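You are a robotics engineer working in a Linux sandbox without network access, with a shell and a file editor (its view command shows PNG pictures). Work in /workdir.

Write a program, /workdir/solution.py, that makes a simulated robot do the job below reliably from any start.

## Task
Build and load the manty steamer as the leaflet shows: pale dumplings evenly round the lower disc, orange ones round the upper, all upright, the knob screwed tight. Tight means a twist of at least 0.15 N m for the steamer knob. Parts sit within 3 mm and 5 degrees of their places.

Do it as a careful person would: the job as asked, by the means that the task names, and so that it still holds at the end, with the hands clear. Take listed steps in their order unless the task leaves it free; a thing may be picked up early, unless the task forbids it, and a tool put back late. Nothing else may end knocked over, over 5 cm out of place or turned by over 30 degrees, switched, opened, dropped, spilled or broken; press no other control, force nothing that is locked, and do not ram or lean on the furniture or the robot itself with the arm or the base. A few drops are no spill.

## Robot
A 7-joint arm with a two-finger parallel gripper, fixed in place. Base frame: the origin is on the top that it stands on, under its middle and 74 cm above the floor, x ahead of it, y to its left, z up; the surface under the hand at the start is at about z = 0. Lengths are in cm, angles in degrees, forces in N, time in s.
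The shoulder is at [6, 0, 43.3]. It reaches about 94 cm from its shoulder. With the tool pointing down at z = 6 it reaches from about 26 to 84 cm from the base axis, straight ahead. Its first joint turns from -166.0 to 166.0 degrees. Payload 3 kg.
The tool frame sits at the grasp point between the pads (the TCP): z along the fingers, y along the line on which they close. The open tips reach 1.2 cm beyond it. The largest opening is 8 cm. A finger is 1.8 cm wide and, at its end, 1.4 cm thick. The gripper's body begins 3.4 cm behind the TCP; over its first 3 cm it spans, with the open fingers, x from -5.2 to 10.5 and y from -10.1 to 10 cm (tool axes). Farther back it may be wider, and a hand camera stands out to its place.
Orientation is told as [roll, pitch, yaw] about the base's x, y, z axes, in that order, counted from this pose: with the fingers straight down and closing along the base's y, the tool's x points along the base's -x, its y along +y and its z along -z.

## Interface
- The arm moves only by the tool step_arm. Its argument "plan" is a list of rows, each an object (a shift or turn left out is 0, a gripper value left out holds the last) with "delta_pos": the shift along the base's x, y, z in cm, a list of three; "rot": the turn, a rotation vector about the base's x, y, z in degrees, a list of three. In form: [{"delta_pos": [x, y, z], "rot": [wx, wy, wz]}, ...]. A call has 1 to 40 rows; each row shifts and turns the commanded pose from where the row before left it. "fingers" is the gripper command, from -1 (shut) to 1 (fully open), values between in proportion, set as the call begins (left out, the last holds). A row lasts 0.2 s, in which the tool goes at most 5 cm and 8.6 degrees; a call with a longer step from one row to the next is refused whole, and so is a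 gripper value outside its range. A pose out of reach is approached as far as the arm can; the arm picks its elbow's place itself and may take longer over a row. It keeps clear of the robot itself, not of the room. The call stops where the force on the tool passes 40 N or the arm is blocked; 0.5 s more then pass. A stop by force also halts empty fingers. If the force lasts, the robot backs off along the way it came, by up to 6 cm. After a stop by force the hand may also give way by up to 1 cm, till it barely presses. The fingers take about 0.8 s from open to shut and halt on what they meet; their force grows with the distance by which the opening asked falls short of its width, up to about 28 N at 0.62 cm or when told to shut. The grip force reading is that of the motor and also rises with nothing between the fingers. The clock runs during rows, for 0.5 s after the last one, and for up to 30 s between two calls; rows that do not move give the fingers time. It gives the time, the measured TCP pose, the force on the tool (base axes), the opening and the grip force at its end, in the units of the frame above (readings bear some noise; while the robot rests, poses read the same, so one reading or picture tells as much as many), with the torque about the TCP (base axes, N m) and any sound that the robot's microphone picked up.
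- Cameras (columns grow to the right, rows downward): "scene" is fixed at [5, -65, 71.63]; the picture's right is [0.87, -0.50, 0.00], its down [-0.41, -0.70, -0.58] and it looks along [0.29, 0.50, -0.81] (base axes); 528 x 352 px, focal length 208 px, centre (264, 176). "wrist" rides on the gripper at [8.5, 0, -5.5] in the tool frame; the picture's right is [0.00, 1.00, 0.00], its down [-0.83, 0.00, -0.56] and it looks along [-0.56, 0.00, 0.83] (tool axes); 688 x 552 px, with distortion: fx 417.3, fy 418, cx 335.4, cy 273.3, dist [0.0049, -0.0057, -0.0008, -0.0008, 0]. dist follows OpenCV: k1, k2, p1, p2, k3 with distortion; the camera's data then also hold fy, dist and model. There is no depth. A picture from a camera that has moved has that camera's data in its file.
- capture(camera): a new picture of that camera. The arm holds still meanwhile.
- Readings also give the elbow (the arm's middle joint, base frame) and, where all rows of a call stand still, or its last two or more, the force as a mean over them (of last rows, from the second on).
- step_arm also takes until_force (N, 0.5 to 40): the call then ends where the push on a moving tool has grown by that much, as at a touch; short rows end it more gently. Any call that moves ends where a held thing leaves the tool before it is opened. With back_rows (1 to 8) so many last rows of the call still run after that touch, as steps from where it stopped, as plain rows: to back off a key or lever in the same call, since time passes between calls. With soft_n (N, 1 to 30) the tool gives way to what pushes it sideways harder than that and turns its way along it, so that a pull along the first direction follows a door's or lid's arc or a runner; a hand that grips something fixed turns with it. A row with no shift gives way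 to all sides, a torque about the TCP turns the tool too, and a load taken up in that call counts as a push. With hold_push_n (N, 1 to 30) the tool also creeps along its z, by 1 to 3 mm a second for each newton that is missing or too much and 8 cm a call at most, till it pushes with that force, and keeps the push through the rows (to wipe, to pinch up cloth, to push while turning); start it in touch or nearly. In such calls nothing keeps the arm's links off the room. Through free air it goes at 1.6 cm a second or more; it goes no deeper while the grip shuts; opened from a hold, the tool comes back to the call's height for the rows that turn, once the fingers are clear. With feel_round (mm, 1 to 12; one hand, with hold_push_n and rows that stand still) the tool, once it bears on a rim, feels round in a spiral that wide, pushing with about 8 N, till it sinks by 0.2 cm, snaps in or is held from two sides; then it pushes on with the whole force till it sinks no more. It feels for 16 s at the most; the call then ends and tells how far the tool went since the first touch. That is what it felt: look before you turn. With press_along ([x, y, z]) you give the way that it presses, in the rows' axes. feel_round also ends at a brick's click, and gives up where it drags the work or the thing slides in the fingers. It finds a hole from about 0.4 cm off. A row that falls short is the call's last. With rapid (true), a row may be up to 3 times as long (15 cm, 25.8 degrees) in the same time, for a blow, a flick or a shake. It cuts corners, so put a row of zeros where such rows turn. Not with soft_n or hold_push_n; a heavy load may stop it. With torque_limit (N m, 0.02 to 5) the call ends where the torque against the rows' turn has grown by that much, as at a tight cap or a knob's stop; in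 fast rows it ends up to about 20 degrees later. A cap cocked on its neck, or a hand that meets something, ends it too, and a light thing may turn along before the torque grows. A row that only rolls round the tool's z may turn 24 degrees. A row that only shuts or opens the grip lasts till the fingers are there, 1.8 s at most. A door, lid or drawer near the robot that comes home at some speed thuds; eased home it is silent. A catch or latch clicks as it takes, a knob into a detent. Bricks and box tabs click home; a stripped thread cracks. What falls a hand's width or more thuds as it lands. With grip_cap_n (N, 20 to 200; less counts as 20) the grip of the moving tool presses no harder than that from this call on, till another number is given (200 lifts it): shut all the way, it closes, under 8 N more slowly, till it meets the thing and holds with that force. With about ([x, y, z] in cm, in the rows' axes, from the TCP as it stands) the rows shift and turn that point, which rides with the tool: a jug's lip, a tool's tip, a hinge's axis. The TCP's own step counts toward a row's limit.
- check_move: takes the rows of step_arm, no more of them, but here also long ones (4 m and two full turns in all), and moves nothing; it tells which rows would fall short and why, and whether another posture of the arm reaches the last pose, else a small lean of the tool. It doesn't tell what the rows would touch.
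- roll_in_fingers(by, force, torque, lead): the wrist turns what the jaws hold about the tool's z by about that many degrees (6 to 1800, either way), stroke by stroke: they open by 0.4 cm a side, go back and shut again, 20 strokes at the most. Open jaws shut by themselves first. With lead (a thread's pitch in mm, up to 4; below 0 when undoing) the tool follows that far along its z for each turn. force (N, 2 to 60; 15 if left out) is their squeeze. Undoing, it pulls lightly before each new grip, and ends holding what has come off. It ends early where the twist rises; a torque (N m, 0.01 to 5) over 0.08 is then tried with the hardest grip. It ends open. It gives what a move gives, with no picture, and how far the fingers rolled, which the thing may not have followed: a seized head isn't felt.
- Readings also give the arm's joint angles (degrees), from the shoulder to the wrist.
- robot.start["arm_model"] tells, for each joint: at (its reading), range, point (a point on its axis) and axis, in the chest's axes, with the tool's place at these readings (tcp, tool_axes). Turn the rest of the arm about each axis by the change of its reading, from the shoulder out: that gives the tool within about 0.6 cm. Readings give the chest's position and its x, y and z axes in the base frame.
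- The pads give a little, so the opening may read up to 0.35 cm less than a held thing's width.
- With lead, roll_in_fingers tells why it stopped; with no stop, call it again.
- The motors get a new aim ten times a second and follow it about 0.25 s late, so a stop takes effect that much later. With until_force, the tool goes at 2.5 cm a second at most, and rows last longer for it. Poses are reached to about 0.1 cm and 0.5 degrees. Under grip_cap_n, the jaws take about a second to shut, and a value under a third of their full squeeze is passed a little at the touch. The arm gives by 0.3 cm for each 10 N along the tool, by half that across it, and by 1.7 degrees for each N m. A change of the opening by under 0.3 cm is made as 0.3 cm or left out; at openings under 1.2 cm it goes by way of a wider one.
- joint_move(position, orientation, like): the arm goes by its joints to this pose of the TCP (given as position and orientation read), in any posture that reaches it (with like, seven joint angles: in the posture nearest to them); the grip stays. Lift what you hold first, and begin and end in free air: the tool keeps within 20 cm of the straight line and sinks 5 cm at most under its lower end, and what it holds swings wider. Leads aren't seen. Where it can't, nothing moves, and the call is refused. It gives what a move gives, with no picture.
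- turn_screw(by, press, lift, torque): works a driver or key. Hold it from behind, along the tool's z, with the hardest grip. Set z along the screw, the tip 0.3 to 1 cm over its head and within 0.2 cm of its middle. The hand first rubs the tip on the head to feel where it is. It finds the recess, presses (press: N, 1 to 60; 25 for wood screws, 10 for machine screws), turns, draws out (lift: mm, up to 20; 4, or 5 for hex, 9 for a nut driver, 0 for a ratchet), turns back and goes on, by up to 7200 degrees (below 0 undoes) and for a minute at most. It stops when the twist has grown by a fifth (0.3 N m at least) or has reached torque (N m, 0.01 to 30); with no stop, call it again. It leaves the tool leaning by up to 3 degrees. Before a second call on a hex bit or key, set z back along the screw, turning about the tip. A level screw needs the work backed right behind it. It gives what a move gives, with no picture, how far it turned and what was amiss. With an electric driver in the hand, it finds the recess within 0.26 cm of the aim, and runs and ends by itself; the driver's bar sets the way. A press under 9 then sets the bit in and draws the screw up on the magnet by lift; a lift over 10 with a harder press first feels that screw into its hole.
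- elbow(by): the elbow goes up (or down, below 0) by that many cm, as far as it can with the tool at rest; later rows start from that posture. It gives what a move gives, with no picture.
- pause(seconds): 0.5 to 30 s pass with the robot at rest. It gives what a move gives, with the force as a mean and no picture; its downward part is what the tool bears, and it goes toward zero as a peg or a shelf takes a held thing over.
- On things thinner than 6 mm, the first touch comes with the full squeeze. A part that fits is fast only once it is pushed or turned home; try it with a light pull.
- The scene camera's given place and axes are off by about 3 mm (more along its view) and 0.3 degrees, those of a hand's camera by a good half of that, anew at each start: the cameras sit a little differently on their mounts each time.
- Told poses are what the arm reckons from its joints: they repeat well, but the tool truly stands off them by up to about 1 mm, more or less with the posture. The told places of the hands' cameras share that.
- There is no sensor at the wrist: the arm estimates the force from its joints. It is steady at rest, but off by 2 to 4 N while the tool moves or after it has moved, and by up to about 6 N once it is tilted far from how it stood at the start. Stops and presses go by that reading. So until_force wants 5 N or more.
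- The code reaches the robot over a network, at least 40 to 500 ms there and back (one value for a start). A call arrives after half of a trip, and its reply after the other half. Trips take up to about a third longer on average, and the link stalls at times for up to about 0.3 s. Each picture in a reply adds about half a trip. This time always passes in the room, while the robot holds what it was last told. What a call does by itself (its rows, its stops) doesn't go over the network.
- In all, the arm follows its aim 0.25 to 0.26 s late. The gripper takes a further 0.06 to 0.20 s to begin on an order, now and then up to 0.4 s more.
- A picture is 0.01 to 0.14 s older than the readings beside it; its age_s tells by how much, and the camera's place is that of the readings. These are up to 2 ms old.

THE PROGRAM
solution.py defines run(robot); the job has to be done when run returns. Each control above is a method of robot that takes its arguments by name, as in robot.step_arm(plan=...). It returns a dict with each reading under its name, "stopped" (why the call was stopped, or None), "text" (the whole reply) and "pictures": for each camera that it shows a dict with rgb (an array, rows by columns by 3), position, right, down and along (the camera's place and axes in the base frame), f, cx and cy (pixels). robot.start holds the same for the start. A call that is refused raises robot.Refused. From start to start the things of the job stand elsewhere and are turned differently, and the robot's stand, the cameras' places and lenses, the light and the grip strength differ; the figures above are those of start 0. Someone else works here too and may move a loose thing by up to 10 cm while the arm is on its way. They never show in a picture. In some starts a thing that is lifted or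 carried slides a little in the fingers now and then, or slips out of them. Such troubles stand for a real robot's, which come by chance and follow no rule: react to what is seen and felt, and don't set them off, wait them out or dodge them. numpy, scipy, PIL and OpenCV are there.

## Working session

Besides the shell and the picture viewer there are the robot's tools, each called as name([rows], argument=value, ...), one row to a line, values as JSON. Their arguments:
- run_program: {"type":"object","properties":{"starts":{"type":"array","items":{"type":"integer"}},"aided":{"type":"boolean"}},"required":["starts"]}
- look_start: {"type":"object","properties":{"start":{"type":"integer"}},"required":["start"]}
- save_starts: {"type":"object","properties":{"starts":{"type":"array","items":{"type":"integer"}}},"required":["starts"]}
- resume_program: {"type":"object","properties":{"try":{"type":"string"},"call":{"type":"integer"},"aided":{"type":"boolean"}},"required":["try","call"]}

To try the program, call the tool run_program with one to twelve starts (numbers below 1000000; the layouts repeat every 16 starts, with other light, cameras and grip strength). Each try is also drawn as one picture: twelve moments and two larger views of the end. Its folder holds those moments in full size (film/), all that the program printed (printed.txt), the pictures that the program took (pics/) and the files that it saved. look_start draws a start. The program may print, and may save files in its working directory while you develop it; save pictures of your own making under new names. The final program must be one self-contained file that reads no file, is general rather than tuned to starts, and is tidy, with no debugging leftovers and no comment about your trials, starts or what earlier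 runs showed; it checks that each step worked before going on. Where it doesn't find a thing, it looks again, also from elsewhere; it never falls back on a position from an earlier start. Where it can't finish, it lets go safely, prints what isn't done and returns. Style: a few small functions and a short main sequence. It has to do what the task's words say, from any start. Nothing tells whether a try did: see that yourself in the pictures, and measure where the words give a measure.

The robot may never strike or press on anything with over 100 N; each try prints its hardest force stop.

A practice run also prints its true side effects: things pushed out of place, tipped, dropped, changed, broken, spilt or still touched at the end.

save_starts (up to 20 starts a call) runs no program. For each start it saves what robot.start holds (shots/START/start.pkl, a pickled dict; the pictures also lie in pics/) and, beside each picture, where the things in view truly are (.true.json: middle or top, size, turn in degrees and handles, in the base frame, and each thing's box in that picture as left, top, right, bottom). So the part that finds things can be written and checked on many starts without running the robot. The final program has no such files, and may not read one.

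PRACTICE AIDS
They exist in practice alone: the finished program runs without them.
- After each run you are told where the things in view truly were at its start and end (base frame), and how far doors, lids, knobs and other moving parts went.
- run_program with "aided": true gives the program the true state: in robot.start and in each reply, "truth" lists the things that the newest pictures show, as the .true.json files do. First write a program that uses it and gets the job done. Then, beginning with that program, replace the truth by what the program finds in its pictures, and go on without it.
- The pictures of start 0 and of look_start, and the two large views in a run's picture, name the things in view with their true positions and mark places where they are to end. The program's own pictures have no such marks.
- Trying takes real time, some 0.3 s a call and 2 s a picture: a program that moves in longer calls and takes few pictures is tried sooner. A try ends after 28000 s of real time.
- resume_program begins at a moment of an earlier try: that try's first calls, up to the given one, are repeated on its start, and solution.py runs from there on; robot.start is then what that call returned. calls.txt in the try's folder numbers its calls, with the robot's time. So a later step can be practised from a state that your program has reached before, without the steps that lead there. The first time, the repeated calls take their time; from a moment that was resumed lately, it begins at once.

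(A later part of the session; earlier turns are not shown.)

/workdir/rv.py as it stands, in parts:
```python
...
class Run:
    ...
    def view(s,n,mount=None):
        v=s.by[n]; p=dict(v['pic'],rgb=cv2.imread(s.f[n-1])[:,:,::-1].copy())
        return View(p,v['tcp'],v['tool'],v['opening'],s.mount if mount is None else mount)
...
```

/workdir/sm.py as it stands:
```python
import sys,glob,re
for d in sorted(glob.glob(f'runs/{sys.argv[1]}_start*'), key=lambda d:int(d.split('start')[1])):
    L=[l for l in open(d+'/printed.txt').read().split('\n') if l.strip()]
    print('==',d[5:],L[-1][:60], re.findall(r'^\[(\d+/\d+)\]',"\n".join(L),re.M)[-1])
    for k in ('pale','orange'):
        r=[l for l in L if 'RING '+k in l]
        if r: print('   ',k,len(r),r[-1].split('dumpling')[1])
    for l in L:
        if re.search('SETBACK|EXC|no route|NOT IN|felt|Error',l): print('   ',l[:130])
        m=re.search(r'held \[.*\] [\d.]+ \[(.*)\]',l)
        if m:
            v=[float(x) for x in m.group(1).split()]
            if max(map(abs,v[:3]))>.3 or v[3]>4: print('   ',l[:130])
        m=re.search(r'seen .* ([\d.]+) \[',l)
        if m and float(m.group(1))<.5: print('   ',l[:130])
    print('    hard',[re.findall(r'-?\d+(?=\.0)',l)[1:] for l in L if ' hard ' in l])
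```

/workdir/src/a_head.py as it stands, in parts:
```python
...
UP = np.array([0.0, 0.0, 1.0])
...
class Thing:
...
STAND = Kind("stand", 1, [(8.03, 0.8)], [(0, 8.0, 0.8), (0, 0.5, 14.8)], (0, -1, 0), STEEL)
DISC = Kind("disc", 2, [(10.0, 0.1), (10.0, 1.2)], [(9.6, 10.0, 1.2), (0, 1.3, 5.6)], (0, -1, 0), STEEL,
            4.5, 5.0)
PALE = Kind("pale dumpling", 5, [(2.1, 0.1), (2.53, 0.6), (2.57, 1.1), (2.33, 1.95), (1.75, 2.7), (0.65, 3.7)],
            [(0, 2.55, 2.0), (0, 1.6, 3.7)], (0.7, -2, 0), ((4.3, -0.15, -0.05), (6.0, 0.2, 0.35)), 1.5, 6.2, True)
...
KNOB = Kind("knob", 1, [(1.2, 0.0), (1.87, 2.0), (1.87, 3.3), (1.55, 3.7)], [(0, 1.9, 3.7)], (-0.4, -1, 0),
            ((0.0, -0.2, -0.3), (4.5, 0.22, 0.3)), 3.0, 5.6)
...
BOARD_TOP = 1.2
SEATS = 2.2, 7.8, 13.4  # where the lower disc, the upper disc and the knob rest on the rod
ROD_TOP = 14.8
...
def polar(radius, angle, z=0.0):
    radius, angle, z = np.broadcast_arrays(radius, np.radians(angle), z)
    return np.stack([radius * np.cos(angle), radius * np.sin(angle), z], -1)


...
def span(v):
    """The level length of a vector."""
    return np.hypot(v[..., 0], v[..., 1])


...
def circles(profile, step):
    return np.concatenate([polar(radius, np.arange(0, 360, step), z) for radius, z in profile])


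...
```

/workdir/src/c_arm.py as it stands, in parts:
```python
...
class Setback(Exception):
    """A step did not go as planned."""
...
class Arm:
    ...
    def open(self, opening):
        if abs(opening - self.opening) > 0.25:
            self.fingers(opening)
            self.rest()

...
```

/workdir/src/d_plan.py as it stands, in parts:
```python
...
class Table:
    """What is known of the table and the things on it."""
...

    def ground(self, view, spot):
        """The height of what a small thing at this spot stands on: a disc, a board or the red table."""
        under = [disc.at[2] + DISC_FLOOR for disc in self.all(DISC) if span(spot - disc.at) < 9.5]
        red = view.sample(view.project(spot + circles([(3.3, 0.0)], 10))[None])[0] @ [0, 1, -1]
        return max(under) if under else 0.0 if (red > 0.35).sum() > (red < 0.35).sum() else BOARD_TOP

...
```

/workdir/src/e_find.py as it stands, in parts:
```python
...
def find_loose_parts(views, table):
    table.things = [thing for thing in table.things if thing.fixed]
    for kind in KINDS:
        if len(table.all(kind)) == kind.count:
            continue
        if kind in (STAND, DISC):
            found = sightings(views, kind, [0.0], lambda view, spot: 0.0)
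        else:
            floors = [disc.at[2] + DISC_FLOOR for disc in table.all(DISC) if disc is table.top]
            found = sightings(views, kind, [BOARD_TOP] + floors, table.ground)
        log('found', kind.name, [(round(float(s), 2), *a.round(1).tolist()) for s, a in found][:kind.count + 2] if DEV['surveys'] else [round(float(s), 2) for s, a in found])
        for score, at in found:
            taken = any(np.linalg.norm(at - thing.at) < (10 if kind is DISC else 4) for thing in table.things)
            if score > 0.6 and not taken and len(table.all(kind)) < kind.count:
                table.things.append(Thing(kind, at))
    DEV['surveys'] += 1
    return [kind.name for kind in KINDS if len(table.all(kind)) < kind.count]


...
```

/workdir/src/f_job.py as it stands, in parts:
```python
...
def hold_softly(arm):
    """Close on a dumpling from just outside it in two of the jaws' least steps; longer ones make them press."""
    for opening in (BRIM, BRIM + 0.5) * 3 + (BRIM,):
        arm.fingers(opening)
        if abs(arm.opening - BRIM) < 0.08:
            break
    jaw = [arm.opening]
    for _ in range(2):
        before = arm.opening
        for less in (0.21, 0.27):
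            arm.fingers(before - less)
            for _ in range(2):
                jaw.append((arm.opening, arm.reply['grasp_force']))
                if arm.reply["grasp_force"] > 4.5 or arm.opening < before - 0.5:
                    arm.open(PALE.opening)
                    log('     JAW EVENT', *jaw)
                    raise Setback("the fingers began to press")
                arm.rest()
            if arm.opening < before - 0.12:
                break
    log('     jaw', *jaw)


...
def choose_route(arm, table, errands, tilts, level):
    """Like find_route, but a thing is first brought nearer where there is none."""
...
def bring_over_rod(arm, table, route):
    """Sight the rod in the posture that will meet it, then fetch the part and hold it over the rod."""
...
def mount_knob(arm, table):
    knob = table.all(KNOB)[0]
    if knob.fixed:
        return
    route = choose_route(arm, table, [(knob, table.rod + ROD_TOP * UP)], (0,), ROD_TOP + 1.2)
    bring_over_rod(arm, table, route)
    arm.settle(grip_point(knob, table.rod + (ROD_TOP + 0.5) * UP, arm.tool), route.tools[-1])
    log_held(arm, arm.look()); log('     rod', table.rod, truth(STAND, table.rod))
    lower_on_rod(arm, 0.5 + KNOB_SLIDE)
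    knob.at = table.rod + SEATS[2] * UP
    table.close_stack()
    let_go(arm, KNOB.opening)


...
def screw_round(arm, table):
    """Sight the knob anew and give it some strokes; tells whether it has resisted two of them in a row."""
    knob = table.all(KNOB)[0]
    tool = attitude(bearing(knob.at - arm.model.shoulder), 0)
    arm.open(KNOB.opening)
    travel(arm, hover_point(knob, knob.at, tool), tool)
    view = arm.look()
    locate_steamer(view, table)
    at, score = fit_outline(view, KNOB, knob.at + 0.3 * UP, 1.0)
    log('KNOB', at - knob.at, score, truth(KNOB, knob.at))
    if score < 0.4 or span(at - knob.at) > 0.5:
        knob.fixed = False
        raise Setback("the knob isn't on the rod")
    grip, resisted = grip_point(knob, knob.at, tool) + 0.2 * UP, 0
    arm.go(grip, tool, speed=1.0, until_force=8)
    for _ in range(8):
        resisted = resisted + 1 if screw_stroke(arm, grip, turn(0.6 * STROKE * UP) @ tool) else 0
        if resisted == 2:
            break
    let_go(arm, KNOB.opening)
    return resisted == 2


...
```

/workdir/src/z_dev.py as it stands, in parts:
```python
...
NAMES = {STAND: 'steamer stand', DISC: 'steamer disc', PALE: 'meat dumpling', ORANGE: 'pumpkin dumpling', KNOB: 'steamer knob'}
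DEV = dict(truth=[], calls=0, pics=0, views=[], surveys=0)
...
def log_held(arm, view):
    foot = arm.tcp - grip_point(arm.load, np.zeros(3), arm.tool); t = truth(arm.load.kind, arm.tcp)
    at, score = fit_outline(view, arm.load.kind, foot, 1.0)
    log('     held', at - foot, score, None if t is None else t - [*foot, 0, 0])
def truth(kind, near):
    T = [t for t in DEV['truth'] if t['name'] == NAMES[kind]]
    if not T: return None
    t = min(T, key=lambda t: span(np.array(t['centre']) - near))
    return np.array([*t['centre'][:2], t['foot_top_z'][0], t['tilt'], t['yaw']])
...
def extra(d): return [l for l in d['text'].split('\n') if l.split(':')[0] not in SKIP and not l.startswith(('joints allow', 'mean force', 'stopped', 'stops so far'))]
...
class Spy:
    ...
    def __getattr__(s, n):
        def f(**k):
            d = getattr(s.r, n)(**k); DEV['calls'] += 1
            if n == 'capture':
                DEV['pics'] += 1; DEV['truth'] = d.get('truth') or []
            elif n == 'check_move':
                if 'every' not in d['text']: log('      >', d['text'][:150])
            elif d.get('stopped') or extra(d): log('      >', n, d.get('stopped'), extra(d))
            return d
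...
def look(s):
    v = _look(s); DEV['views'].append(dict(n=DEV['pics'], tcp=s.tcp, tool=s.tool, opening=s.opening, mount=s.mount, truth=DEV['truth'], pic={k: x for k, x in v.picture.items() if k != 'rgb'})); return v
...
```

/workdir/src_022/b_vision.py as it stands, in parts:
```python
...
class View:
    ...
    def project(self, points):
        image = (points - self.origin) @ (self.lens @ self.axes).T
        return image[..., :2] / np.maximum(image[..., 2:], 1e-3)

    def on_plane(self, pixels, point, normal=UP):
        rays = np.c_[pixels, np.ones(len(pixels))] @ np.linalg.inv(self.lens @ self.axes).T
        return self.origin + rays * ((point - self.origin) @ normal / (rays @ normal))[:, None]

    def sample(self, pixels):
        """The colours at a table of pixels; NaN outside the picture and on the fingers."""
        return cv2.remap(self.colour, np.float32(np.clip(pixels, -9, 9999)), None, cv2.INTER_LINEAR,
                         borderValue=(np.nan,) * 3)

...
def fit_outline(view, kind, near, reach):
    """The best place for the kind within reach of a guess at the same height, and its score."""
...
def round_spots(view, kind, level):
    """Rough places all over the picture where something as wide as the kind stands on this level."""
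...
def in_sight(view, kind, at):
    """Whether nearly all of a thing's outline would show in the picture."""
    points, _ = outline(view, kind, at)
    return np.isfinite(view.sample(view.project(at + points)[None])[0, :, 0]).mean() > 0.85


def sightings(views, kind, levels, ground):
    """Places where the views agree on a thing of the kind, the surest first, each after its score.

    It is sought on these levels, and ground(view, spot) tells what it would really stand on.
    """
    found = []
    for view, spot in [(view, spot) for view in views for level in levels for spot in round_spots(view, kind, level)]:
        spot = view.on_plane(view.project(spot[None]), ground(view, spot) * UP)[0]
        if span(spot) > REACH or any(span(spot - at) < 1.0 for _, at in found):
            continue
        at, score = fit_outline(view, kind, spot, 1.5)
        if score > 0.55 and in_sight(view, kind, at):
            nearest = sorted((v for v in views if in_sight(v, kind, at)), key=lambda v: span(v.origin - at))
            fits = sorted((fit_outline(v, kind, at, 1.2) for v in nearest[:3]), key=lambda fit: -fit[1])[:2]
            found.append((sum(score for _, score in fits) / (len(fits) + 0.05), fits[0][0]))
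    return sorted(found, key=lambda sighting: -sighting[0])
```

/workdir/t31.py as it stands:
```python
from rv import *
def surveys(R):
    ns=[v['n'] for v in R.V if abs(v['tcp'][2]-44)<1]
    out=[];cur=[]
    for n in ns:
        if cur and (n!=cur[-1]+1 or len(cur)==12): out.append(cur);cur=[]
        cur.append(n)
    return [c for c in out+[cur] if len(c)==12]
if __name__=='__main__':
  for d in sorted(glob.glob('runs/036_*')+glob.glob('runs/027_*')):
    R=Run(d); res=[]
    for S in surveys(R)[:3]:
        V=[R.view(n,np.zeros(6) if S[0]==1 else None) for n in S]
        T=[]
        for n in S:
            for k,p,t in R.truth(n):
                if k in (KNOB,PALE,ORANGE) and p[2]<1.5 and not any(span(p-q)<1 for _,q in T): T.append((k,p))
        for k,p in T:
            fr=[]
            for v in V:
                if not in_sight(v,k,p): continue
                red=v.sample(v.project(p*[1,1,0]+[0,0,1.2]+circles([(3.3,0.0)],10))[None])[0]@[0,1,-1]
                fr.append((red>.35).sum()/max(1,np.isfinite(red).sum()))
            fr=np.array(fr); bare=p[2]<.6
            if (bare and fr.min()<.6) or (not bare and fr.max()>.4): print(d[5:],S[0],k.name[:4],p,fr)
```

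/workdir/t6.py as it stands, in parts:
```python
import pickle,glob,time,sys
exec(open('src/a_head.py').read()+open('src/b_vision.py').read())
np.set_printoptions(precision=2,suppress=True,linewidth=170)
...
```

```bash
cd /workdir; grep -h "found knob" runs/036_start5/printed.txt runs/036_start1/printed.txt | head -6 | cut -c1-200; cat > t32.py <<'E'
from t31 import *
for d,k in (('runs/036_start5',1),('runs/036_start1',1)):
    R=Run(d); S=surveys(R)[k]; V=[R.view(n) for n in S]; tb=Table()
    true=[p for n in S for _,p,_ in R.truth(n,KNOB)][0]
    for n,v in zip(S,V):
        for spot in round_spots(v,KNOB,1.2):
            if span(spot-true)<4:
                red=v.sample(v.project(spot+circles([(3.3,0.0)],10))[None])[0]@[0,1,-1]
                g=tb.ground(v,spot); s2=v.on_plane(v.project(spot[None]),g*UP)[0]
                print(d,n,spot-true,g,(red>.35).sum(),(red<.35).sum(),in_sight(v,KNOB,true),*fit_outline(v,KNOB,s2,1.5))
E
python t32.py
```

```text
[24/12] found knob [0.93, 0.93]
[230/44] found knob [(0.93, 41.5, -29.2, 1.2), (0.93, 41.5, -29.2, 1.2)]
[745/90] found knob [(0.92, 41.2, -29.3, 0.0), (0.92, 41.2, -29.3, 1.2), (0.92, 41.2, -29.3, 1.2)]
[848/108] found knob [(0.93, 41.3, -29.3, 0.0), (0.93, 41.2, -29.3, 1.2), (0.93, 41.2, -29.3, 1.2)]
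[25/12] found knob [0.92]
[217/42] found knob [(0.92, 48.4, -31.6, 1.2), (0.92, 48.4, -31.6, 1.2)]
runs/036_start5 33 [-1.44  0.18  1.2 ] 0.0 27 9 True [ 41.6  -28.95   0.  ] 0.9378530477701804
runs/036_start5 34 [-0.42  0.58  1.2 ] 0.0 36 0 True [ 41.65 -29.11   0.  ] 0.9234446456793504
runs/036_start5 35 [-0.61  1.17  1.2 ] 0.0 27 9 True [ 41.46 -29.11   0.  ] 0.9256782340945889
runs/036_start5 42 [0.02 0.28 1.2 ] 0.0 34 2 True [ 41.56 -29.28   0.  ] 0.9122203822166863
runs/036_start5 43 [-0.22  0.06  1.2 ] 0.0 36 0 True [ 41.55 -29.09   0.  ] 0.9717211157897104
runs/036_start5 44 [-0.99 -0.53  1.2 ] 0.0 24 6 True [ 41.7 -28.8   0. ] 0.9429289406238787
runs/036_start1 31 [-1.63  0.61  1.2 ] 0.0 29 7 True [ 48.7  -31.47   0.  ] 0.9533464407224437
runs/036_start1 32 [-0.79  0.62  1.2 ] 0.0 30 6 True [ 48.55 -31.55   0.  ] 0.9199451266303359
runs/036_start1 33 [-0.76  1.6   1.2 ] 0.0 29 7 True [ 48.51 -31.63   0.  ] 0.9266599835899416
runs/036_start1 39 [0.35 3.27 1.2 ] 0.0 20 16 False [ 48.74 -31.5    0.  ] 0.8100627004464818
runs/036_start1 40 [-0.14  0.62  1.2 ] 0.0 36 0 True [ 48.54 -31.7    0.  ] 0.9319090689623323
runs/036_start1 41 [-0.45  0.26  1.2 ] 0.0 36 0 True [ 48.61 -31.59   0.  ] 0.9619230756850066
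runs/036_start1 42 [-1.36 -0.25  1.2 ] 0.0 29 7 True [ 48.65 -31.48   0.  ] 0.9565707029775231
```

```bash
cd /workdir; python - <<'E'
def sub(p,a,b):
    s=open(p).read(); assert s.count(a)==1,(p,a,s.count(a)); open(p,'w').write(s.replace(a,b))
sub('src/b_vision.py','ground(view, spot) tells','ground(views, spot) tells')
sub('src/b_vision.py','ground(view, spot) * UP','ground(views, spot) * UP')
sub('src/b_vision.py','''        if score > 0.55 and in_sight(view, kind, at):''','''        if score > 0.55 and in_sight(view, kind, at) and abs(ground(views, at) - at[2]) < 0.1:''')
sub('src/d_plan.py','def ground(self, view, spot):','def ground(self, views, spot):')
sub('src/d_plan.py','''        red = view.sample(view.project(spot + circles([(3.3, 0.0)], 10))[None])[0] @ [0, 1, -1]
''','''        ring = spot * [1, 1, 0] + circles([(3.3, BOARD_TOP)], 10)
        red = np.array([view.sample(view.project(ring[None])) for view in views]) @ [0, 1, -1]
''')
sub('src/e_find.py','lambda view, spot: 0.0','lambda views, spot: 0.0')
sub('src/f_job.py','''arm.reply["grasp_force"] > 4.5 or arm.opening < before - 0.5:''','''arm.reply["grasp_force"] > 3.3 or arm.opening < before - 0.45:''')
sub('src/f_job.py','''    route = choose_route(arm, table, [(knob, table.rod + ROD_TOP * UP)], (0,), ROD_TOP + 1.2)
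    bring_over_rod(arm, table, route)
''','''    route = choose_route(arm, table, [(knob, table.rod + ROD_TOP * UP)], (0,), ROD_TOP + 2.2)
    bring_over_rod(arm, table, route)
    expected = arm.tcp - KNOB.grip_height * UP
    foot, score = fit_outline(arm.look(), KNOB, expected, 1.0)
    log('     knob held', foot - expected, score, truth(KNOB, expected))
    if score < 0.42 or span(foot - expected) > 0.3:
        raise Setback("the knob has slipped in the fingers")
''')
sub('src/f_job.py','''    log_held(arm, arm.look()); log('     rod', table.rod, truth(STAND, table.rod))
''','')
sub('src/f_job.py','''    if score < 0.4 or span(at - knob.at) > 0.5:''','''    if score < 0.4 or span(at - knob.at) > 0.8:''')
sub('src/z_dev.py','''            elif d.get('stopped') or extra(d): log('      >', n, d.get('stopped'), extra(d))''','''            elif d.get('stopped') or extra(d): log('      >', n, d.get('stopped'), extra(d), d['position'] if 'left' in str(d.get('stopped')) else '')
            if n == 'capture':
                for t in DEV['truth']:
                    if t['name'] in NAMES.values() and t['tilt'] > 8 and (key := (t['name'], round(t['tilt'] / 20))) not in DEV:
                        DEV[key] = 1; log('TILTED', t['name'], t['centre'], t['tilt'])''')
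sub('sm.py',"'SETBACK|","'TILTED|limit at|knob held|SETBACK|")
E
sh mk.sh; cat > t33.py <<'E'
from t31 import *
log=lambda *a:None; DEV=dict(surveys=0)
exec(open('src/e_find.py').read())
import multiprocessing as mp
def one(a):
    d,i=a; R=Run(d); SS=surveys(R)
    if i>=len(SS): return
    S=SS[i]; V=[R.view(n,np.zeros(6) if S[0]==1 else None) for n in S]
    T=[]
    for n in S:
        for k,p,t in R.truth(n):
            if not any(k is kk and np.linalg.norm(p-q)<1 for kk,q in T): T.append((k,p))
    tb=Table(); ds=[p for k,p in T if k is DISC and p[2]>1]
    if ds:
        z=max(p[2] for p in ds); tb.things=[Thing(STAND,ds[0]*[1,1,0],True)]+[Thing(DISC,ds[0]*[1,1,0]+s*UP,True) for s in SEATS[:2] if s<z+.5]
        if z>5: tb.things+=[Thing(PALE,ds[0]*[1,1,0]+polar(6.2,72*j,2.55),True) for j in range(5)]
    miss=find_loose_parts(V,tb)
    err=[(t.kind.name[:4],min((t.at-p for k,p in T if k is t.kind),key=np.linalg.norm)) for t in tb.things if not t.fixed]
    return d[5:],S[0],miss,round(max([span(e) for _,e in err]+[0]),2),[(k,e) for k,e in err if np.linalg.norm(e)>.7]
if __name__=='__main__':
  jobs=[(d,i) for p in sys.argv[1:] for d in sorted(glob.glob(f'runs/{p}_*')) for i in range(3)]
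  with mp.Pool(4) as P:
    for r in P.imap(one,jobs):
        if r: print(*r)
E
nproc; time python t33.py 036
```

```text
2
036_start0 1 [] 0.48 []
036_start0 40 [] 0.26 []
036_start1 1 [] 0.3 []
036_start1 31 [] 0.22 []
036_start1 96 ['knob'] 0.23 []
036_start3 1 [] 0.49 []
036_start4 1 [] 0.32 []
036_start4 25 [] 0.15 []
036_start5 1 [] 0.53 []
036_start5 33 [] 0.32 []
036_start5 79 [] 0.26 []
036_start6 1 [] 0.34 []
036_start6 31 [] 0.31 []
036_start8 1 [] 0.3 []
036_start8 54 [] 0.38 []
036_start9 1 [] 0.45 []
036_start9 28 [] 0.22 []
036_start9 43 [] 0.29 []
real	2m4.071s
user	3m51.271s
sys	0m10.212s
```

run_program(starts=[27,28,30,31,17,26], aided=true)

```text
start 27: the program ran to its end; ended at 666 s after 390 calls; force stops 0; side effects: none; picture: runs/038_start27/film.png
truly, at the start (base frame, cm): steamer stand middle [54.7, -17.1, 7.4], turned -34.0 degrees; steamer disc middle [37.5, 1.6, 2.8], turned -68.0 degrees; meat dumpling middle [18.4, -18.7, 3.1], turned -57.0 degrees; meat dumpling middle [22.9, -26.0, 3.1], turned -7.0 degrees; meat dumpling middle [27.9, -33.1, 3.1], turned 43.0 degrees; meat dumpling middle [26.7, -18.4, 3.1], turned 93.0 degrees; meat dumpling middle [31.3, -25.8, 3.1], turned 143.0 degrees; steamer disc middle [78.7, -27.2, 2.8], turned -36.0 degrees; pumpkin dumpling middle [57.7, -40.3, 2.8], turned -51.0 degrees; pumpkin dumpling middle [62.9, -47.2, 2.8], turned -1.0 degrees; pumpkin dumpling middle [68.6, -53.8, 2.8], turned 49.0 degrees; pumpkin dumpling middle [66.0, -39.3, 2.8], turned 99.0 degrees; pumpkin dumpling middle [71.3, -46.1, 2.8], turned 149.0 degrees; steamer knob middle [41.8, -36.8, 1.9], turned -78.0 degrees; steamer leaflet middle [78.6, 5.1, 13.3], turned -45.0 degrees
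truly, at the end (base frame, cm): steamer stand middle [50.6, -15.2, 7.4], turned -33.0 degrees; steamer disc middle [50.6, -15.2, 5.0], turned -97.0 degrees; meat dumpling middle [54.4, -15.3, 4.3], turned -35.0 degrees; meat dumpling middle [49.8, -21.2, 4.4], turned -25.0 degrees; meat dumpling middle [44.9, -17.1, 4.4], turned -8.0 degrees; meat dumpling middle [54.3, -10.3, 4.4], turned 176.0 degrees; meat dumpling middle [47.3, -10.2, 4.4], turned -170.0 degrees; steamer disc middle [63.0, -19.3, 5.9], turned -12.0 degrees; pumpkin dumpling middle [57.7, -40.3, 2.8], turned -51.0 degrees; pumpkin dumpling middle [62.9, -47.2, 2.8], turned -1.0 degrees; pumpkin dumpling middle [68.6, -53.8, 2.8], turned 49.0 degrees; pumpkin dumpling middle [66.0, -39.3, 2.8], turned 99.0 degrees; pumpkin dumpling middle [71.3, -46.1, 2.8], turned 149.0 degrees; steamer knob middle [41.8, -36.8, 1.9], turned -78.0 degrees; meat dumpling board middle [25.9, -24.0, 0.6], turned -57.0 degrees; steamer leaflet middle [78.6, 5.1, 13.3], turned -45.0 degrees

start 28: the program ran to its end; ended at 2105 s after 961 calls; force stops 0; side effects: none; picture: runs/038_start28/film.png
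truly, at the start (base frame, cm): steamer stand middle [55.4, -17.5, 7.4], turned -39.0 degrees; steamer disc middle [41.1, 3.4, 2.8], turned -50.0 degrees; meat dumpling middle [22.2, -14.7, 3.1], turned -70.0 degrees; meat dumpling middle [24.9, -22.9, 3.1], turned -20.0 degrees; meat dumpling middle [28.1, -31.0, 3.1], turned 30.0 degrees; meat dumpling middle [30.4, -16.4, 3.1], turned 80.0 degrees; meat dumpling middle [33.2, -24.6, 3.1], turned 130.0 degrees; steamer disc middle [76.6, -31.8, 2.8], turned -44.0 degrees; pumpkin dumpling middle [52.7, -47.8, 2.8], turned -34.0 degrees; pumpkin dumpling middle [59.7, -52.8, 2.8], turned 16.0 degrees; pumpkin dumpling middle [67.1, -57.4, 2.8], turned 66.0 degrees; pumpkin dumpling middle [60.2, -44.3, 2.8], turned 116.0 degrees; pumpkin dumpling middle [67.4, -49.3, 2.8], turned 166.0 degrees; steamer knob middle [50.5, -34.3, 1.9], turned -29.0 degrees; meat dumpling board middle [28.3, -21.7, 0.6], turned -70.0 degrees; steamer leaflet middle [69.3, 7.9, 13.3], turned -48.0 degrees
truly, at the end (base frame, cm): steamer disc middle [55.5, -17.7, 5.0], turned -82.0 degrees; meat dumpling middle [54.7, -23.7, 4.4], turned 29.0 degrees; steamer disc middle [55.6, -17.7, 10.6], turned -13.0 degrees; pumpkin dumpling middle [61.2, -20.5, 9.7], turned -40.0 degrees; pumpkin dumpling middle [59.9, -13.3, 9.7], turned 47.0 degrees; pumpkin dumpling middle [52.7, -12.2, 9.7], turned 52.0 degrees; pumpkin dumpling middle [54.7, -23.8, 9.7], turned 88.0 degrees; pumpkin dumpling middle [49.6, -18.8, 9.7], turned -110.0 degrees; steamer knob middle [55.5, -17.7, 15.2], turned -54.0 degrees; steamer leaflet middle [69.3, 7.9, 13.3], turned -48.0 degrees; meat dumpling board middle [28.3, -21.7, 0.6], turned -70.0 degrees

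start 30: the program ran to its end; ended at 2810 s after 1592 calls; force stops 0; side effects: none; picture: runs/038_start30/film.png
truly, at the start (base frame, cm): steamer stand middle [51.0, 25.1, 7.4], turned -18.0 degrees; steamer disc middle [21.5, 33.5, 2.8], turned -18.0 degrees; meat dumpling middle [16.6, 8.2, 3.1], turned -5.0 degrees; meat dumpling middle [25.1, 7.3, 3.1], turned 45.0 degrees; meat dumpling middle [33.8, 6.9, 3.1], turned 95.0 degrees; meat dumpling middle [21.4, 14.9, 3.1], turned 145.0 degrees; meat dumpling middle [30.1, 14.1, 3.1], turned -165.0 degrees; steamer disc middle [80.2, 34.6, 2.8], turned -5.0 degrees; pumpkin dumpling middle [72.3, 6.8, 2.8], turned 12.0 degrees; pumpkin dumpling middle [80.8, 8.3, 2.8], turned 62.0 degrees; pumpkin dumpling middle [89.2, 10.3, 2.8], turned 112.0 degrees; pumpkin dumpling middle [75.1, 14.6, 2.8], turned 162.0 degrees; pumpkin dumpling middle [83.6, 16.2, 2.8], turned -148.0 degrees; steamer knob middle [60.9, 8.6, 1.9], turned -15.0 degrees; steamer leaflet middle [52.6, 58.3, 13.3], turned 2.0 degrees; meat dumpling board middle [25.4, 10.9, 0.6], turned -5.0 degrees
truly, at the end (base frame, cm): steamer disc middle [50.8, 25.0, 5.0], turned -66.0 degrees; meat dumpling middle [47.9, 19.5, 4.4], turned 3.0 degrees; meat dumpling middle [55.2, 20.5, 4.4], turned 70.0 degrees; steamer disc middle [50.8, 25.0, 10.6], turned 44.0 degrees; pumpkin dumpling middle [56.3, 27.7, 9.7], turned 2.0 degrees; pumpkin dumpling middle [55.2, 20.5, 9.7], turned 117.0 degrees; pumpkin dumpling middle [48.0, 19.6, 9.7], turned 170.0 degrees; pumpkin dumpling middle [49.9, 31.1, 9.7], turned -172.0 degrees; pumpkin dumpling middle [44.7, 26.0, 9.7], turned -121.0 degrees; steamer knob middle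 [50.8, 25.0, 15.2], turned -28.0 degrees; steamer leaflet middle [52.6, 58.3, 13.3], turned 2.0 degrees; meat dumpling board middle [25.4, 10.9, 0.6], turned -5.0 degrees; pumpkin dumpling board middle [80.0, 11.8, 0.6], turned 12.0 degrees

start 31: the program ran to its end; ended at 1528 s after 841 calls; force stops 0; side effects: none; picture: runs/038_start31/film.png
truly, at the start (base frame, cm): steamer stand middle [50.6, 24.7, 7.4], turned 1.0 degrees; steamer disc middle [28.3, 27.5, 2.8], turned 6.0 degrees; meat dumpling middle [25.9, 1.8, 3.1], turned 1.0 degrees; meat dumpling middle [34.5, 1.8, 3.1], turned 51.0 degrees; meat dumpling middle [43.2, 2.2, 3.1], turned 101.0 degrees; meat dumpling middle [30.1, 9.0, 3.1], turned 151.0 degrees; meat dumpling middle [38.8, 9.0, 3.1], turned -159.0 degrees; steamer disc middle [72.4, 35.9, 2.8], turned -13.0 degrees; pumpkin dumpling middle [69.8, 8.5, 2.8], turned -7.0 degrees; pumpkin dumpling middle [78.3, 7.2, 2.8], turned 43.0 degrees; pumpkin dumpling middle [86.9, 6.5, 2.8], turned 93.0 degrees; pumpkin dumpling middle [74.9, 15.0, 2.8], turned 143.0 degrees; pumpkin dumpling middle [83.5, 13.8, 2.8], turned -167.0 degrees; steamer knob middle [51.8, 5.1, 1.9], turned 30.0 degrees; steamer leaflet middle [52.0, 59.2, 13.3], turned 0.0 degrees; meat dumpling board middle [34.5, 5.4, 0.6], turned 1.0 degrees
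truly, at the end (base frame, cm): steamer disc middle [50.4, 24.7, 5.0], turned -31.0 degrees; meat dumpling middle [54.4, 20.1, 4.4], turned 22.0 degrees; meat dumpling middle [47.3, 19.5, 4.4], turned 35.0 degrees; steamer disc middle [50.5, 24.8, 10.6], turned 8.0 degrees; pumpkin dumpling middle [56.1, 27.1, 9.7], turned 2.0 degrees; pumpkin dumpling middle [54.5, 20.1, 9.7], turned 105.0 degrees; pumpkin dumpling middle [47.2, 19.6, 9.7], turned 104.0 degrees; pumpkin dumpling middle [50.0, 31.0, 9.7], turned -170.0 degrees; pumpkin dumpling middle [44.5, 26.3, 9.7], turned -142.0 degrees; steamer knob middle [50.5, 24.7, 15.2], turned 12.0 degrees; meat dumpling board middle [34.5, 5.4, 0.6], turned 1.0 degrees; steamer leaflet middle [52.0, 59.2, 13.3], turned 0.0 degrees; pumpkin dumpling board middle [78.7, 10.8, 0.6], turned -7.0 degrees

start 17: the program ran to its end; ended at 1682 s after 856 calls; force stops 0; side effects: none; picture: runs/038_start17/film.png
truly, at the start (base frame, cm): steamer stand middle [55.0, -16.1, 7.4], turned -41.0 degrees; steamer disc middle [39.9, 3.8, 2.8], turned -38.0 degrees; meat dumpling middle [17.4, -14.9, 3.1], turned -38.0 degrees; meat dumpling middle [24.1, -20.3, 3.1], turned 12.0 degrees; meat dumpling middle [31.1, -25.5, 3.1], turned 62.0 degrees; meat dumpling middle [25.2, -11.9, 3.1], turned 112.0 degrees; meat dumpling middle [32.0, -17.4, 3.1], turned 162.0 degrees; steamer disc middle [80.9, -32.1, 2.8], turned -44.0 degrees; pumpkin dumpling middle [57.4, -41.3, 2.8], turned -72.0 degrees; pumpkin dumpling middle [59.9, -49.6, 2.8], turned -22.0 degrees; pumpkin dumpling middle [62.9, -57.8, 2.8], turned 28.0 degrees; pumpkin dumpling middle [65.5, -43.2, 2.8], turned 78.0 degrees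; pumpkin dumpling middle [68.1, -51.5, 2.8], turned 128.0 degrees; steamer knob middle [48.7, -31.7, 1.9], turned -42.0 degrees; steamer leaflet middle [72.9, 7.9, 13.3], turned -49.0 degrees; meat dumpling board middle [26.3, -17.5, 0.6], turned -38.0 degrees
truly, at the end (base frame, cm): steamer disc middle [55.0, -16.2, 5.0], turned -81.0 degrees; meat dumpling middle [53.7, -22.1, 4.4], turned -14.0 degrees; meat dumpling middle [48.9, -16.8, 4.4], turned -24.0 degrees; steamer disc middle [55.0, -16.1, 10.6], turned -9.0 degrees; pumpkin dumpling middle [60.4, -19.3, 9.7], turned -62.0 degrees; pumpkin dumpling middle [59.6, -12.0, 9.7], turned -19.0 degrees; pumpkin dumpling middle [48.8, -16.8, 9.7], turned 45.0 degrees; pumpkin dumpling middle [53.6, -22.2, 9.7], turned 74.0 degrees; pumpkin dumpling middle [52.4, -10.3, 9.7], turned 154.0 degrees; steamer knob middle [54.9, -16.2, 15.2], turned -75.0 degrees; steamer leaflet middle [72.9, 7.9, 13.3], turned -49.0 degrees; meat dumpling board middle [26.3, -17.5, 0.6], turned -38.0 degrees

start 26: the program ran to its end; ended at 1693 s after 957 calls; force stops 0; side effects: none; picture: runs/038_start26/film.png
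truly, at the start (base frame, cm): steamer stand middle [36.2, 11.6, 7.4], turned -117.0 degrees; steamer disc middle [41.5, 39.9, 2.8], turned -82.0 degrees; meat dumpling middle [14.2, 50.2, 3.1], turned -88.0 degrees; meat dumpling middle [14.3, 41.6, 3.1], turned -38.0 degrees; meat dumpling middle [15.0, 33.0, 3.1], turned 12.0 degrees; meat dumpling middle [21.4, 46.2, 3.1], turned 62.0 degrees; meat dumpling middle [21.7, 37.5, 3.1], turned 112.0 degrees; steamer disc middle [46.5, -13.7, 2.8], turned -86.0 degrees; pumpkin dumpling middle [21.0, -8.7, 2.8], turned -102.0 degrees; pumpkin dumpling middle [19.0, -17.1, 2.8], turned -52.0 degrees; pumpkin dumpling middle [17.5, -25.6, 2.8], turned -2.0 degrees; pumpkin dumpling middle [27.1, -14.4, 2.8], turned 48.0 degrees; pumpkin dumpling middle [25.2, -22.9, 2.8], turned 98.0 degrees; steamer knob middle [17.7, 9.5, 1.9], turned -119.0 degrees; pumpkin dumpling board middle [22.6, -17.8, 0.6], turned -102.0 degrees; steamer leaflet middle [69.2, 13.0, 13.3], turned -90.0 degrees
truly, at the end (base frame, cm): steamer disc middle [36.2, 11.6, 5.0], turned -121.0 degrees; meat dumpling middle [36.0, 17.8, 4.4], turned -173.0 degrees; steamer disc middle [36.2, 11.6, 10.6], turned -57.0 degrees; pumpkin dumpling middle [41.9, 13.6, 9.7], turned 8.0 degrees; pumpkin dumpling middle [35.8, 17.8, 9.7], turned 51.0 degrees; pumpkin dumpling middle [30.2, 13.3, 9.7], turned 57.0 degrees; pumpkin dumpling middle [40.0, 6.7, 9.7], turned 25.0 degrees; pumpkin dumpling middle [32.7, 6.5, 9.7], turned 10.0 degrees; steamer knob middle [36.1, 11.6, 15.2], turned -35.0 degrees; steamer leaflet middle [69.2, 13.0, 13.3], turned -90.0 degrees
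```

```bash
cd /workdir; python sm.py 038
```

```text
== 038_start17 The steamer is built and loaded, and its knob is tight. 852/83
    pale 6  [0.06 0.05 0.09 0.07 0.1 ] [0.12, 0.04, 0.11, 0.12, 0.09]
    orange 8  [0.11 0.17 0.01 0.07 0.07] [0.12, 0.18, 0.05, 0.06, 0.02]
    [661/61] SETBACK the fingers began to press
    [720/78]      knob held [-0.01 -0.07  0.  ] 0.706 [ 55.1 -16.3  17.    0.  -27. ]
    [720/78]      knob held [-0.01 -0.07  0.  ] 0.706 [ 55.1 -16.3  17.    0.  -27. ]
    hard [['-1', '-65'], ['-9', '-75']]
== 038_start26 The steamer is built and loaded, and its knob is tight. 953/113
    pale 6  [0.06 0.03 0.01 0.03 0.06] [0.13, 0.02, 0.09, 0.02, 0.02]
    orange 9  [0.08 0.1  0.04 0.05 0.12] [0.08, 0.13, 0.01, 0.08, 0.09]
    [155/26] no route pale dumpling [21.41 46.16  1.2 ] [32.83  6.37  2.55]
    [205/29] no route pale dumpling [21.41 46.16  1.2 ] [32.85  6.38  2.55]
    [402/46]   seen orange dumpling 0.322 [ 23.64 -24.61   1.2 ] err [0.14 0.79 0.  ] [  0. 100.]
    [402/46] SETBACK the orange dumpling is not where it was
    [459/61] SETBACK the fingers began to press
    [545/78] NOT IN REACH orange dumpling [ 17.54 -25.59   1.2 ] [30.21 13.22  8.15] t30 h-112>142 l12 c45 0.0
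    [656/85] SETBACK the fingers began to press
    [813/108]      knob held [0. 0. 0.] 0.507 [36.3 11.6 17.   1.   0. ]
    [813/108]      knob held [0. 0. 0.] 0.507 [36.3 11.6 17.   1.   0. ]
    hard [['-56', '-31'], ['-57', '-35']]
== 038_start27 Not done: upper disc, orange dumplings, knob on the rod, kno 389/52
    pale 6  [0.05 0.06 0.02 0.07 0.05] [0.12, 0.11, 0.03, 0.06, 0.05]
    [334/39] SETBACK stopped in row 15: the held thing left the tool; the commanded pose is now the measured one
    [341/40] TILTED steamer disc [63.0, -19.3, 5.9] 19
    [341/40] SETBACK the disc is not where it was
    [345/41] SETBACK the disc is not where it was
    [349/42]   seen disc 0.0 [ 62.13 -19.03   3.26] err [11.53 -3.83  1.06] [  0. -97.]
    [349/42] SETBACK the disc is not where it was
    [353/43] SETBACK the disc is not where it was
    [357/44]   seen disc 0.0 [ 62.14 -19.03   3.25] err [11.54 -3.83  1.05] [  0. -97.]
    [357/44] SETBACK the disc is not where it was
    [361/45] SETBACK the disc is not where it was
    [365/46] SETBACK the disc is not where it was
    [369/47]   seen disc 0.0 [ 62.13 -19.01   3.28] err [11.53 -3.81  1.08] [  0. -97.]
    [369/47] SETBACK the disc is not where it was
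    [373/48] SETBACK the disc is not where it was
    [377/49]   seen disc 0.0 [ 62.15 -19.03   3.25] err [11.55 -3.83  1.05] [  0. -97.]
    [377/49] SETBACK the disc is not where it was
    [381/50]   seen disc 0.0 [ 62.14 -19.     3.25] err [11.54 -3.8   1.05] [  0. -97.]
    [381/50] SETBACK the disc is not where it was
    [385/51]   seen disc 0.0 [ 62.15 -18.99   3.26] err [11.55 -3.79  1.06] [  0. -97.]
    [385/51] SETBACK the disc is not where it was
    [389/52] SETBACK the disc is not where it was
    hard []
== 038_start28 The steamer is built and loaded, and its knob is tight. 957/126
    pale 9  [0.06 0.04 0.12 0.04 0.11] [0.13, 0.14, 0.22, 0.08, 0.2]
    orange 7  [0.07 0.09 0.08 0.14 0.14] [0.03, 0.04, 0.14, 0.07, 0.01]
    [94/23] SETBACK the fingers began to press
    [337/50] SETBACK the fingers began to press
    [390/65] SETBACK the fingers began to press
    [668/98] SETBACK the fingers began to press
    [818/121]      knob held [0.02 0.02 0.  ] 0.771 [ 55.6 -17.6  17.    0.  -14. ]
    [818/121]      knob held [0.02 0.02 0.  ] 0.771 [ 55.6 -17.6  17.    0.  -14. ]
    hard [['-7', '-46'], ['-13', '-54']]
== 038_start30 The steamer is built and loaded, and its knob is tight. 1588/147
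    pale 9  [0.08 0.1  0.1  0.17 0.1 ] [0.08, 0.08, 0.08, 0.22, 0.14]
    orange 18  [0.11 0.03 0.19 0.03 0.11] [0.11, 0.07, 0.12, 0.02, 0.08]
    [203/30] SETBACK the pale dumpling didn't come along
    [325/48] SETBACK the pale dumpling didn't come along
    [418/65] no route pale dumpling [16.34  8.2   1.2 ] [56.31 28.11  2.55]
    [924/98]      held [-0.27 -0.48  0.  ] 0.275 [  0.08   0.23  -0.58   0.   173.  ]
    [1074/107]      held [-0.25 -0.35  0.  ] 0.25 [  0.07   0.23  -0.43   0.   173.  ]
    [1288/119] SETBACK the orange dumplings won't stay in their places
    [1449/142]      knob held [ 0.06 -0.04  0.  ] 0.738 [50.9 25.1 17.   1.   8. ]
    [1449/142]      knob held [ 0.06 -0.04  0.  ] 0.738 [50.9 25.1 17.   1.   8. ]
    hard [['47', '-17'], ['44', '-28']]
== 038_start31 The steamer is built and loaded, and its knob is tight. 837/72
    pale 6  [0.12 0.1  0.08 0.08 0.03] [0.05, 0.12, 0.15, 0.05, 0.1]
    orange 8  [0.06 0.07 0.11 0.05 0.14] [0.05, 0.05, 0.16, 0.05, 0.12]
    [131/26]   seen pale dumpling 0.463 [38.82  9.06  1.2 ] err [0.02 0.06 0.  ] [   0. -159.]
    [698/67]      knob held [ 0.06 -0.01  0.  ] 0.729 [50.7 24.8 17.   1.  53. ]
    [698/67]      knob held [ 0.06 -0.01  0.  ] 0.729 [50.7 24.8 17.   1.  53. ]
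    hard [['14', '21'], ['8', '12']]
```

```bash
cd /workdir; f(){ echo "-- $1"; grep -v "^$" runs/$1/printed.txt | awk -F'[[/]' -v a=$2 -v b=$3 '$2+0>=a && $2+0<=b' | grep -v "found\|seen .* 0\.[6-9]" | sed 's/; the commanded pose is now the measured one//; s/ dumpling//' | cut -c1-170; }; f 038_start27 312 341; sed -n 326,335p runs/038_start27/calls.txt | awk '{printf "%s:%.1f ", $1, $2-p; p=$2}'; echo;  sed -n 329,338p runs/036_start0/calls.txt | awk '{printf "%s:%.1f ", $1, $2-p; p=$2}'; echo; sed -n 411,420p runs/027_start13/calls.txt | awk '{printf "%s:%.1f ", $1, $2-p; p=$2}'; echo; grep -h "route disc" runs/03[68]*/printed.txt | grep "7.8 \]" | cut -c1-110; grep -H "down " runs/038_start27/printed.txt | cut -c1-150;  grep -H "in hand" runs/03[68]*/printed.txt | cut -c6-130 | awk '{k=$1; sub(/:.*/,"",k); split($1,a,/[[\/]/); if(k!=pk || a[3]-pn>20) print; pk=k; pn=a[3]}' | head -40
```

```text
-- 038_start27
[314/37] route disc [ 79.09 -27.48   0.  ] [ 54.66 -17.22   7.8 ] t50 h-135>-105 l20 c7 0.0
[317/38]   seen disc 1.0 [ 54.67 -17.22   2.23] err [-0.03 -0.12  0.03] [  0. -97.]
[323/39]   seen disc 1.0 [ 78.64 -27.22   0.07] err [-0.06 -0.02  0.07] [  0. -36.]
[333/39]       > step_arm stopped in row 15: the held thing left the tool [] [59.12, -19.5, 20.66]
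[334/39] SETBACK stopped in row 15: the held thing left the tool
[341/40] TILTED steamer disc [63.0, -19.3, 5.9] 19
[341/40]   seen disc 0.0 None err None [  0. -97.]
[341/40] SETBACK the disc is not where it was
326:562.6 327:1.4 328:1.4 329:1.9 330:1.0 331:2.8 332:1.0 333:3.7 334:1.0 335:1.0 
329:521.7 330:1.3 331:1.3 332:1.3 333:1.3 334:0.9 335:1.9 336:0.8 337:2.2 338:0.9 
411:605.4 412:1.4 413:2.6 414:1.1 415:1.3 416:1.2 417:1.2 418:0.7 419:1.8 420:0.7 
[318/36] route disc [ 80.38 -30.99   0.  ] [ 52.82 -18.65   7.8 ] t50 h-142>-105 l20 c8 0.0
[379/52] route disc [ 78.91 -32.23   0.  ] [ 52.85 -18.66   7.8 ] t50 h-142>-105 l20 c8 0.0
[367/52] route disc [ 80.9  -32.01   0.  ] [ 55.   -16.11   7.8 ] t50 h-150>-105 l20 c8 0.0
[326/38] route disc [82.05 35.97  0.  ] [53.99 24.14  7.8 ] t40 h172>128 l20 c12 0.0
[372/52] route disc [78.96 37.    0.  ] [48.05 21.71  7.8 ] t50 h-105>-52 l20 c8 0.0
[384/54] route disc [ 80.62 -28.93   0.  ] [ 55.65 -17.34   7.8 ] t50 h-142>-105 l20 c8 0.0
[366/52] route disc [ 81.09 -32.47   0.  ] [ 56.56 -18.86   7.8 ] t50 h-150>-105 l20 c8 0.0
[319/37] route disc [ 81.67 -35.72   0.  ] [ 52.54 -17.27   7.8 ] t50 h-165>-105 l20 c9 0.0
[433/67] route disc [81.39 37.11  0.  ] [52.73 25.51  7.8 ] t50 h-112>-60 l20 c10 0.0
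[323/37] route disc [ 80.94 -32.26   0.  ] [ 55.02 -16.19   7.8 ] t50 h-150>-105 l20 c8 0.0
[354/38] route disc [ 46.45 -13.71   0.  ] [36.22 11.55  7.8 ] t50 h-83>-53 l20 c7 0.0
[314/37] route disc [ 79.09 -27.48   0.  ] [ 54.66 -17.22   7.8 ] t50 h-135>-105 l20 c7 0.0
[474/82] route disc [ 77.03 -31.88   0.  ] [ 55.59 -17.59   7.8 ] t50 h-135>-97 l20 c7 0.0
[516/70] route disc [80.13 34.66  0.  ] [50.92 25.07  7.8 ] t50 h-105>-53 l20 c8 0.0
[312/37] route disc [72.19 35.51  0.  ] [50.63 24.58  7.8 ] t50 h-75>-53 l20 c7 0.0
runs/038_start27/printed.txt:[67/20]    down 0.12 F [-0.2, -0.4, -1.1] M [-0.08, 0.03, -0.07] w 2.57 g 24.0 [-39  49   5 110  56  62  23]
036_start0/printed.txt:[63/19] in hand [-0.03  0.03  0.7 ] [0.   0.01 1.  ] [  52.9  -18.6   16.     0.  -117. ]
036_start0/printed.txt:[400/55] in hand [-0.07 -0.06  0.6 ] [-0. -0.  1.] [ 52.8 -18.7  15.9   0.   -7. ]
036_start1/printed.txt:[64/19] in hand [-0.26 -0.06  0.74] [0.01 0.01 1.  ] [ 54.8 -16.1  16.    0.  -68. ]
036_start1/printed.txt:[386/55] in hand [-0.01 -0.02  0.59] [-0.01 -0.    1.  ] [ 55.1 -16.1   2.2   0.  -68. ]
036_start3/printed.txt:[64/19] in hand [-0.15  0.03  0.71] [-0. -0.  1.] [ 53.8  24.1  15.9   1.  -46. ]
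036_start3/printed.txt:[347/41] in hand [-0.01 -0.    0.64] [ 0.01 -0.01  1.  ] [ 54.   24.1   2.2   0.  -46. ]
036_start4/printed.txt:[64/19] in hand [-0.19 -0.14  0.79] [-0.01  0.01  1.  ] [ 47.8  21.6  16.    0.  -30. ]
036_start4/printed.txt:[393/55] in hand [-0.03  0.03  0.7 ] [0. 0. 1.] [ 48.1  21.7   2.2   0.  -29. ]
036_start5/printed.txt:[63/19] in hand [ 0.1  -0.1   0.57] [-0.01  0.    1.  ] [  55.8  -17.4   15.9    0.  -100. ]
036_start5/printed.txt:[405/57] in hand [ 0.04 -0.05  0.59] [-0.01  0.01  1.  ] [ 55.7 -17.3  15.8   1.  -15. ]
036_start6/printed.txt:[64/19] in hand [-0.26 -0.17  0.61] [-0.01 -0.    1.  ] [  56.4  -19.    15.9    0.  -104. ]
036_start6/printed.txt:[387/55] in hand [-0.05 -0.07  0.55] [0.   0.01 1.  ] [  56.7  -18.8    2.2    0.  -104. ]
036_start8/printed.txt:[64/19] in hand [-0.04  0.17  0.59] [-0. -0.  1.] [  52.6  -17.    16.     0.  -102. ]
036_start8/printed.txt:[340/40] in hand [-0.05  0.01  0.54] [-0. -0.  1.] [ 52.6 -17.2  15.9   0.  -18. ]
036_start9/printed.txt:[64/19] in hand [-0.04 -0.14  0.64] [-0. -0.  1.] [ 52.7  25.4  16.    0.  -30. ]
036_start9/printed.txt:[454/70] in hand [-0.16  0.05  0.58] [-0.    0.01  1.  ] [ 52.7  25.5   2.2   0.  -31. ]
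038_start17/printed.txt:[63/19] in hand [-0.22 -0.15  0.59] [0.01 0.01 1.  ] [ 54.9 -16.2  15.9   0.  -68. ]
038_start17/printed.txt:[344/40] in hand [0.   0.03 0.69] [-0.  0.  1.] [ 55.1 -16.1   2.2   0.  -69. ]
038_start26/printed.txt:[89/20] in hand [-0.12  0.    0.6 ] [0. 0. 1.] [  36.1   11.6   15.9    0.  -120. ]
038_start26/printed.txt:[375/41] in hand [-0.08 -0.13  0.62] [0. 0. 1.] [ 36.2  11.5  15.9   0.  -57. ]
038_start27/printed.txt:[61/19] in hand [ 0.12 -0.24  0.67] [0. 0. 1.] [ 54.9 -17.4  15.9   0.  -97. ]
038_start28/printed.txt:[61/19] in hand [0.17 0.04 0.66] [-0.01 -0.    1.  ] [ 55.7 -17.6  15.9   1.  -80. ]
038_start28/printed.txt:[493/85] in hand [-0.01  0.17  0.64] [-0.    0.01  1.  ] [ 55.6 -17.5  16.    0.   -7. ]
038_start30/printed.txt:[64/19] in hand [ 0.07 -0.32  0.7 ] [-0. -0.  1.] [ 51.   24.9  15.9   0.  -63. ]
038_start30/printed.txt:[534/73] in hand [-0.02 -0.02  0.69] [-0.  0.  1.] [50.9 25.1 16.   0.  47. ]
038_start31/printed.txt:[61/19] in hand [-0.13 -0.32  0.6 ] [-0.   -0.01  1.  ] [ 50.6  24.4  15.8   1.  -25. ]
038_start31/printed.txt:[333/40] in hand [ 0.03 -0.09  0.7 ] [-0.01  0.01  1.  ] [50.7 24.7 15.9  0.  14. ]
```

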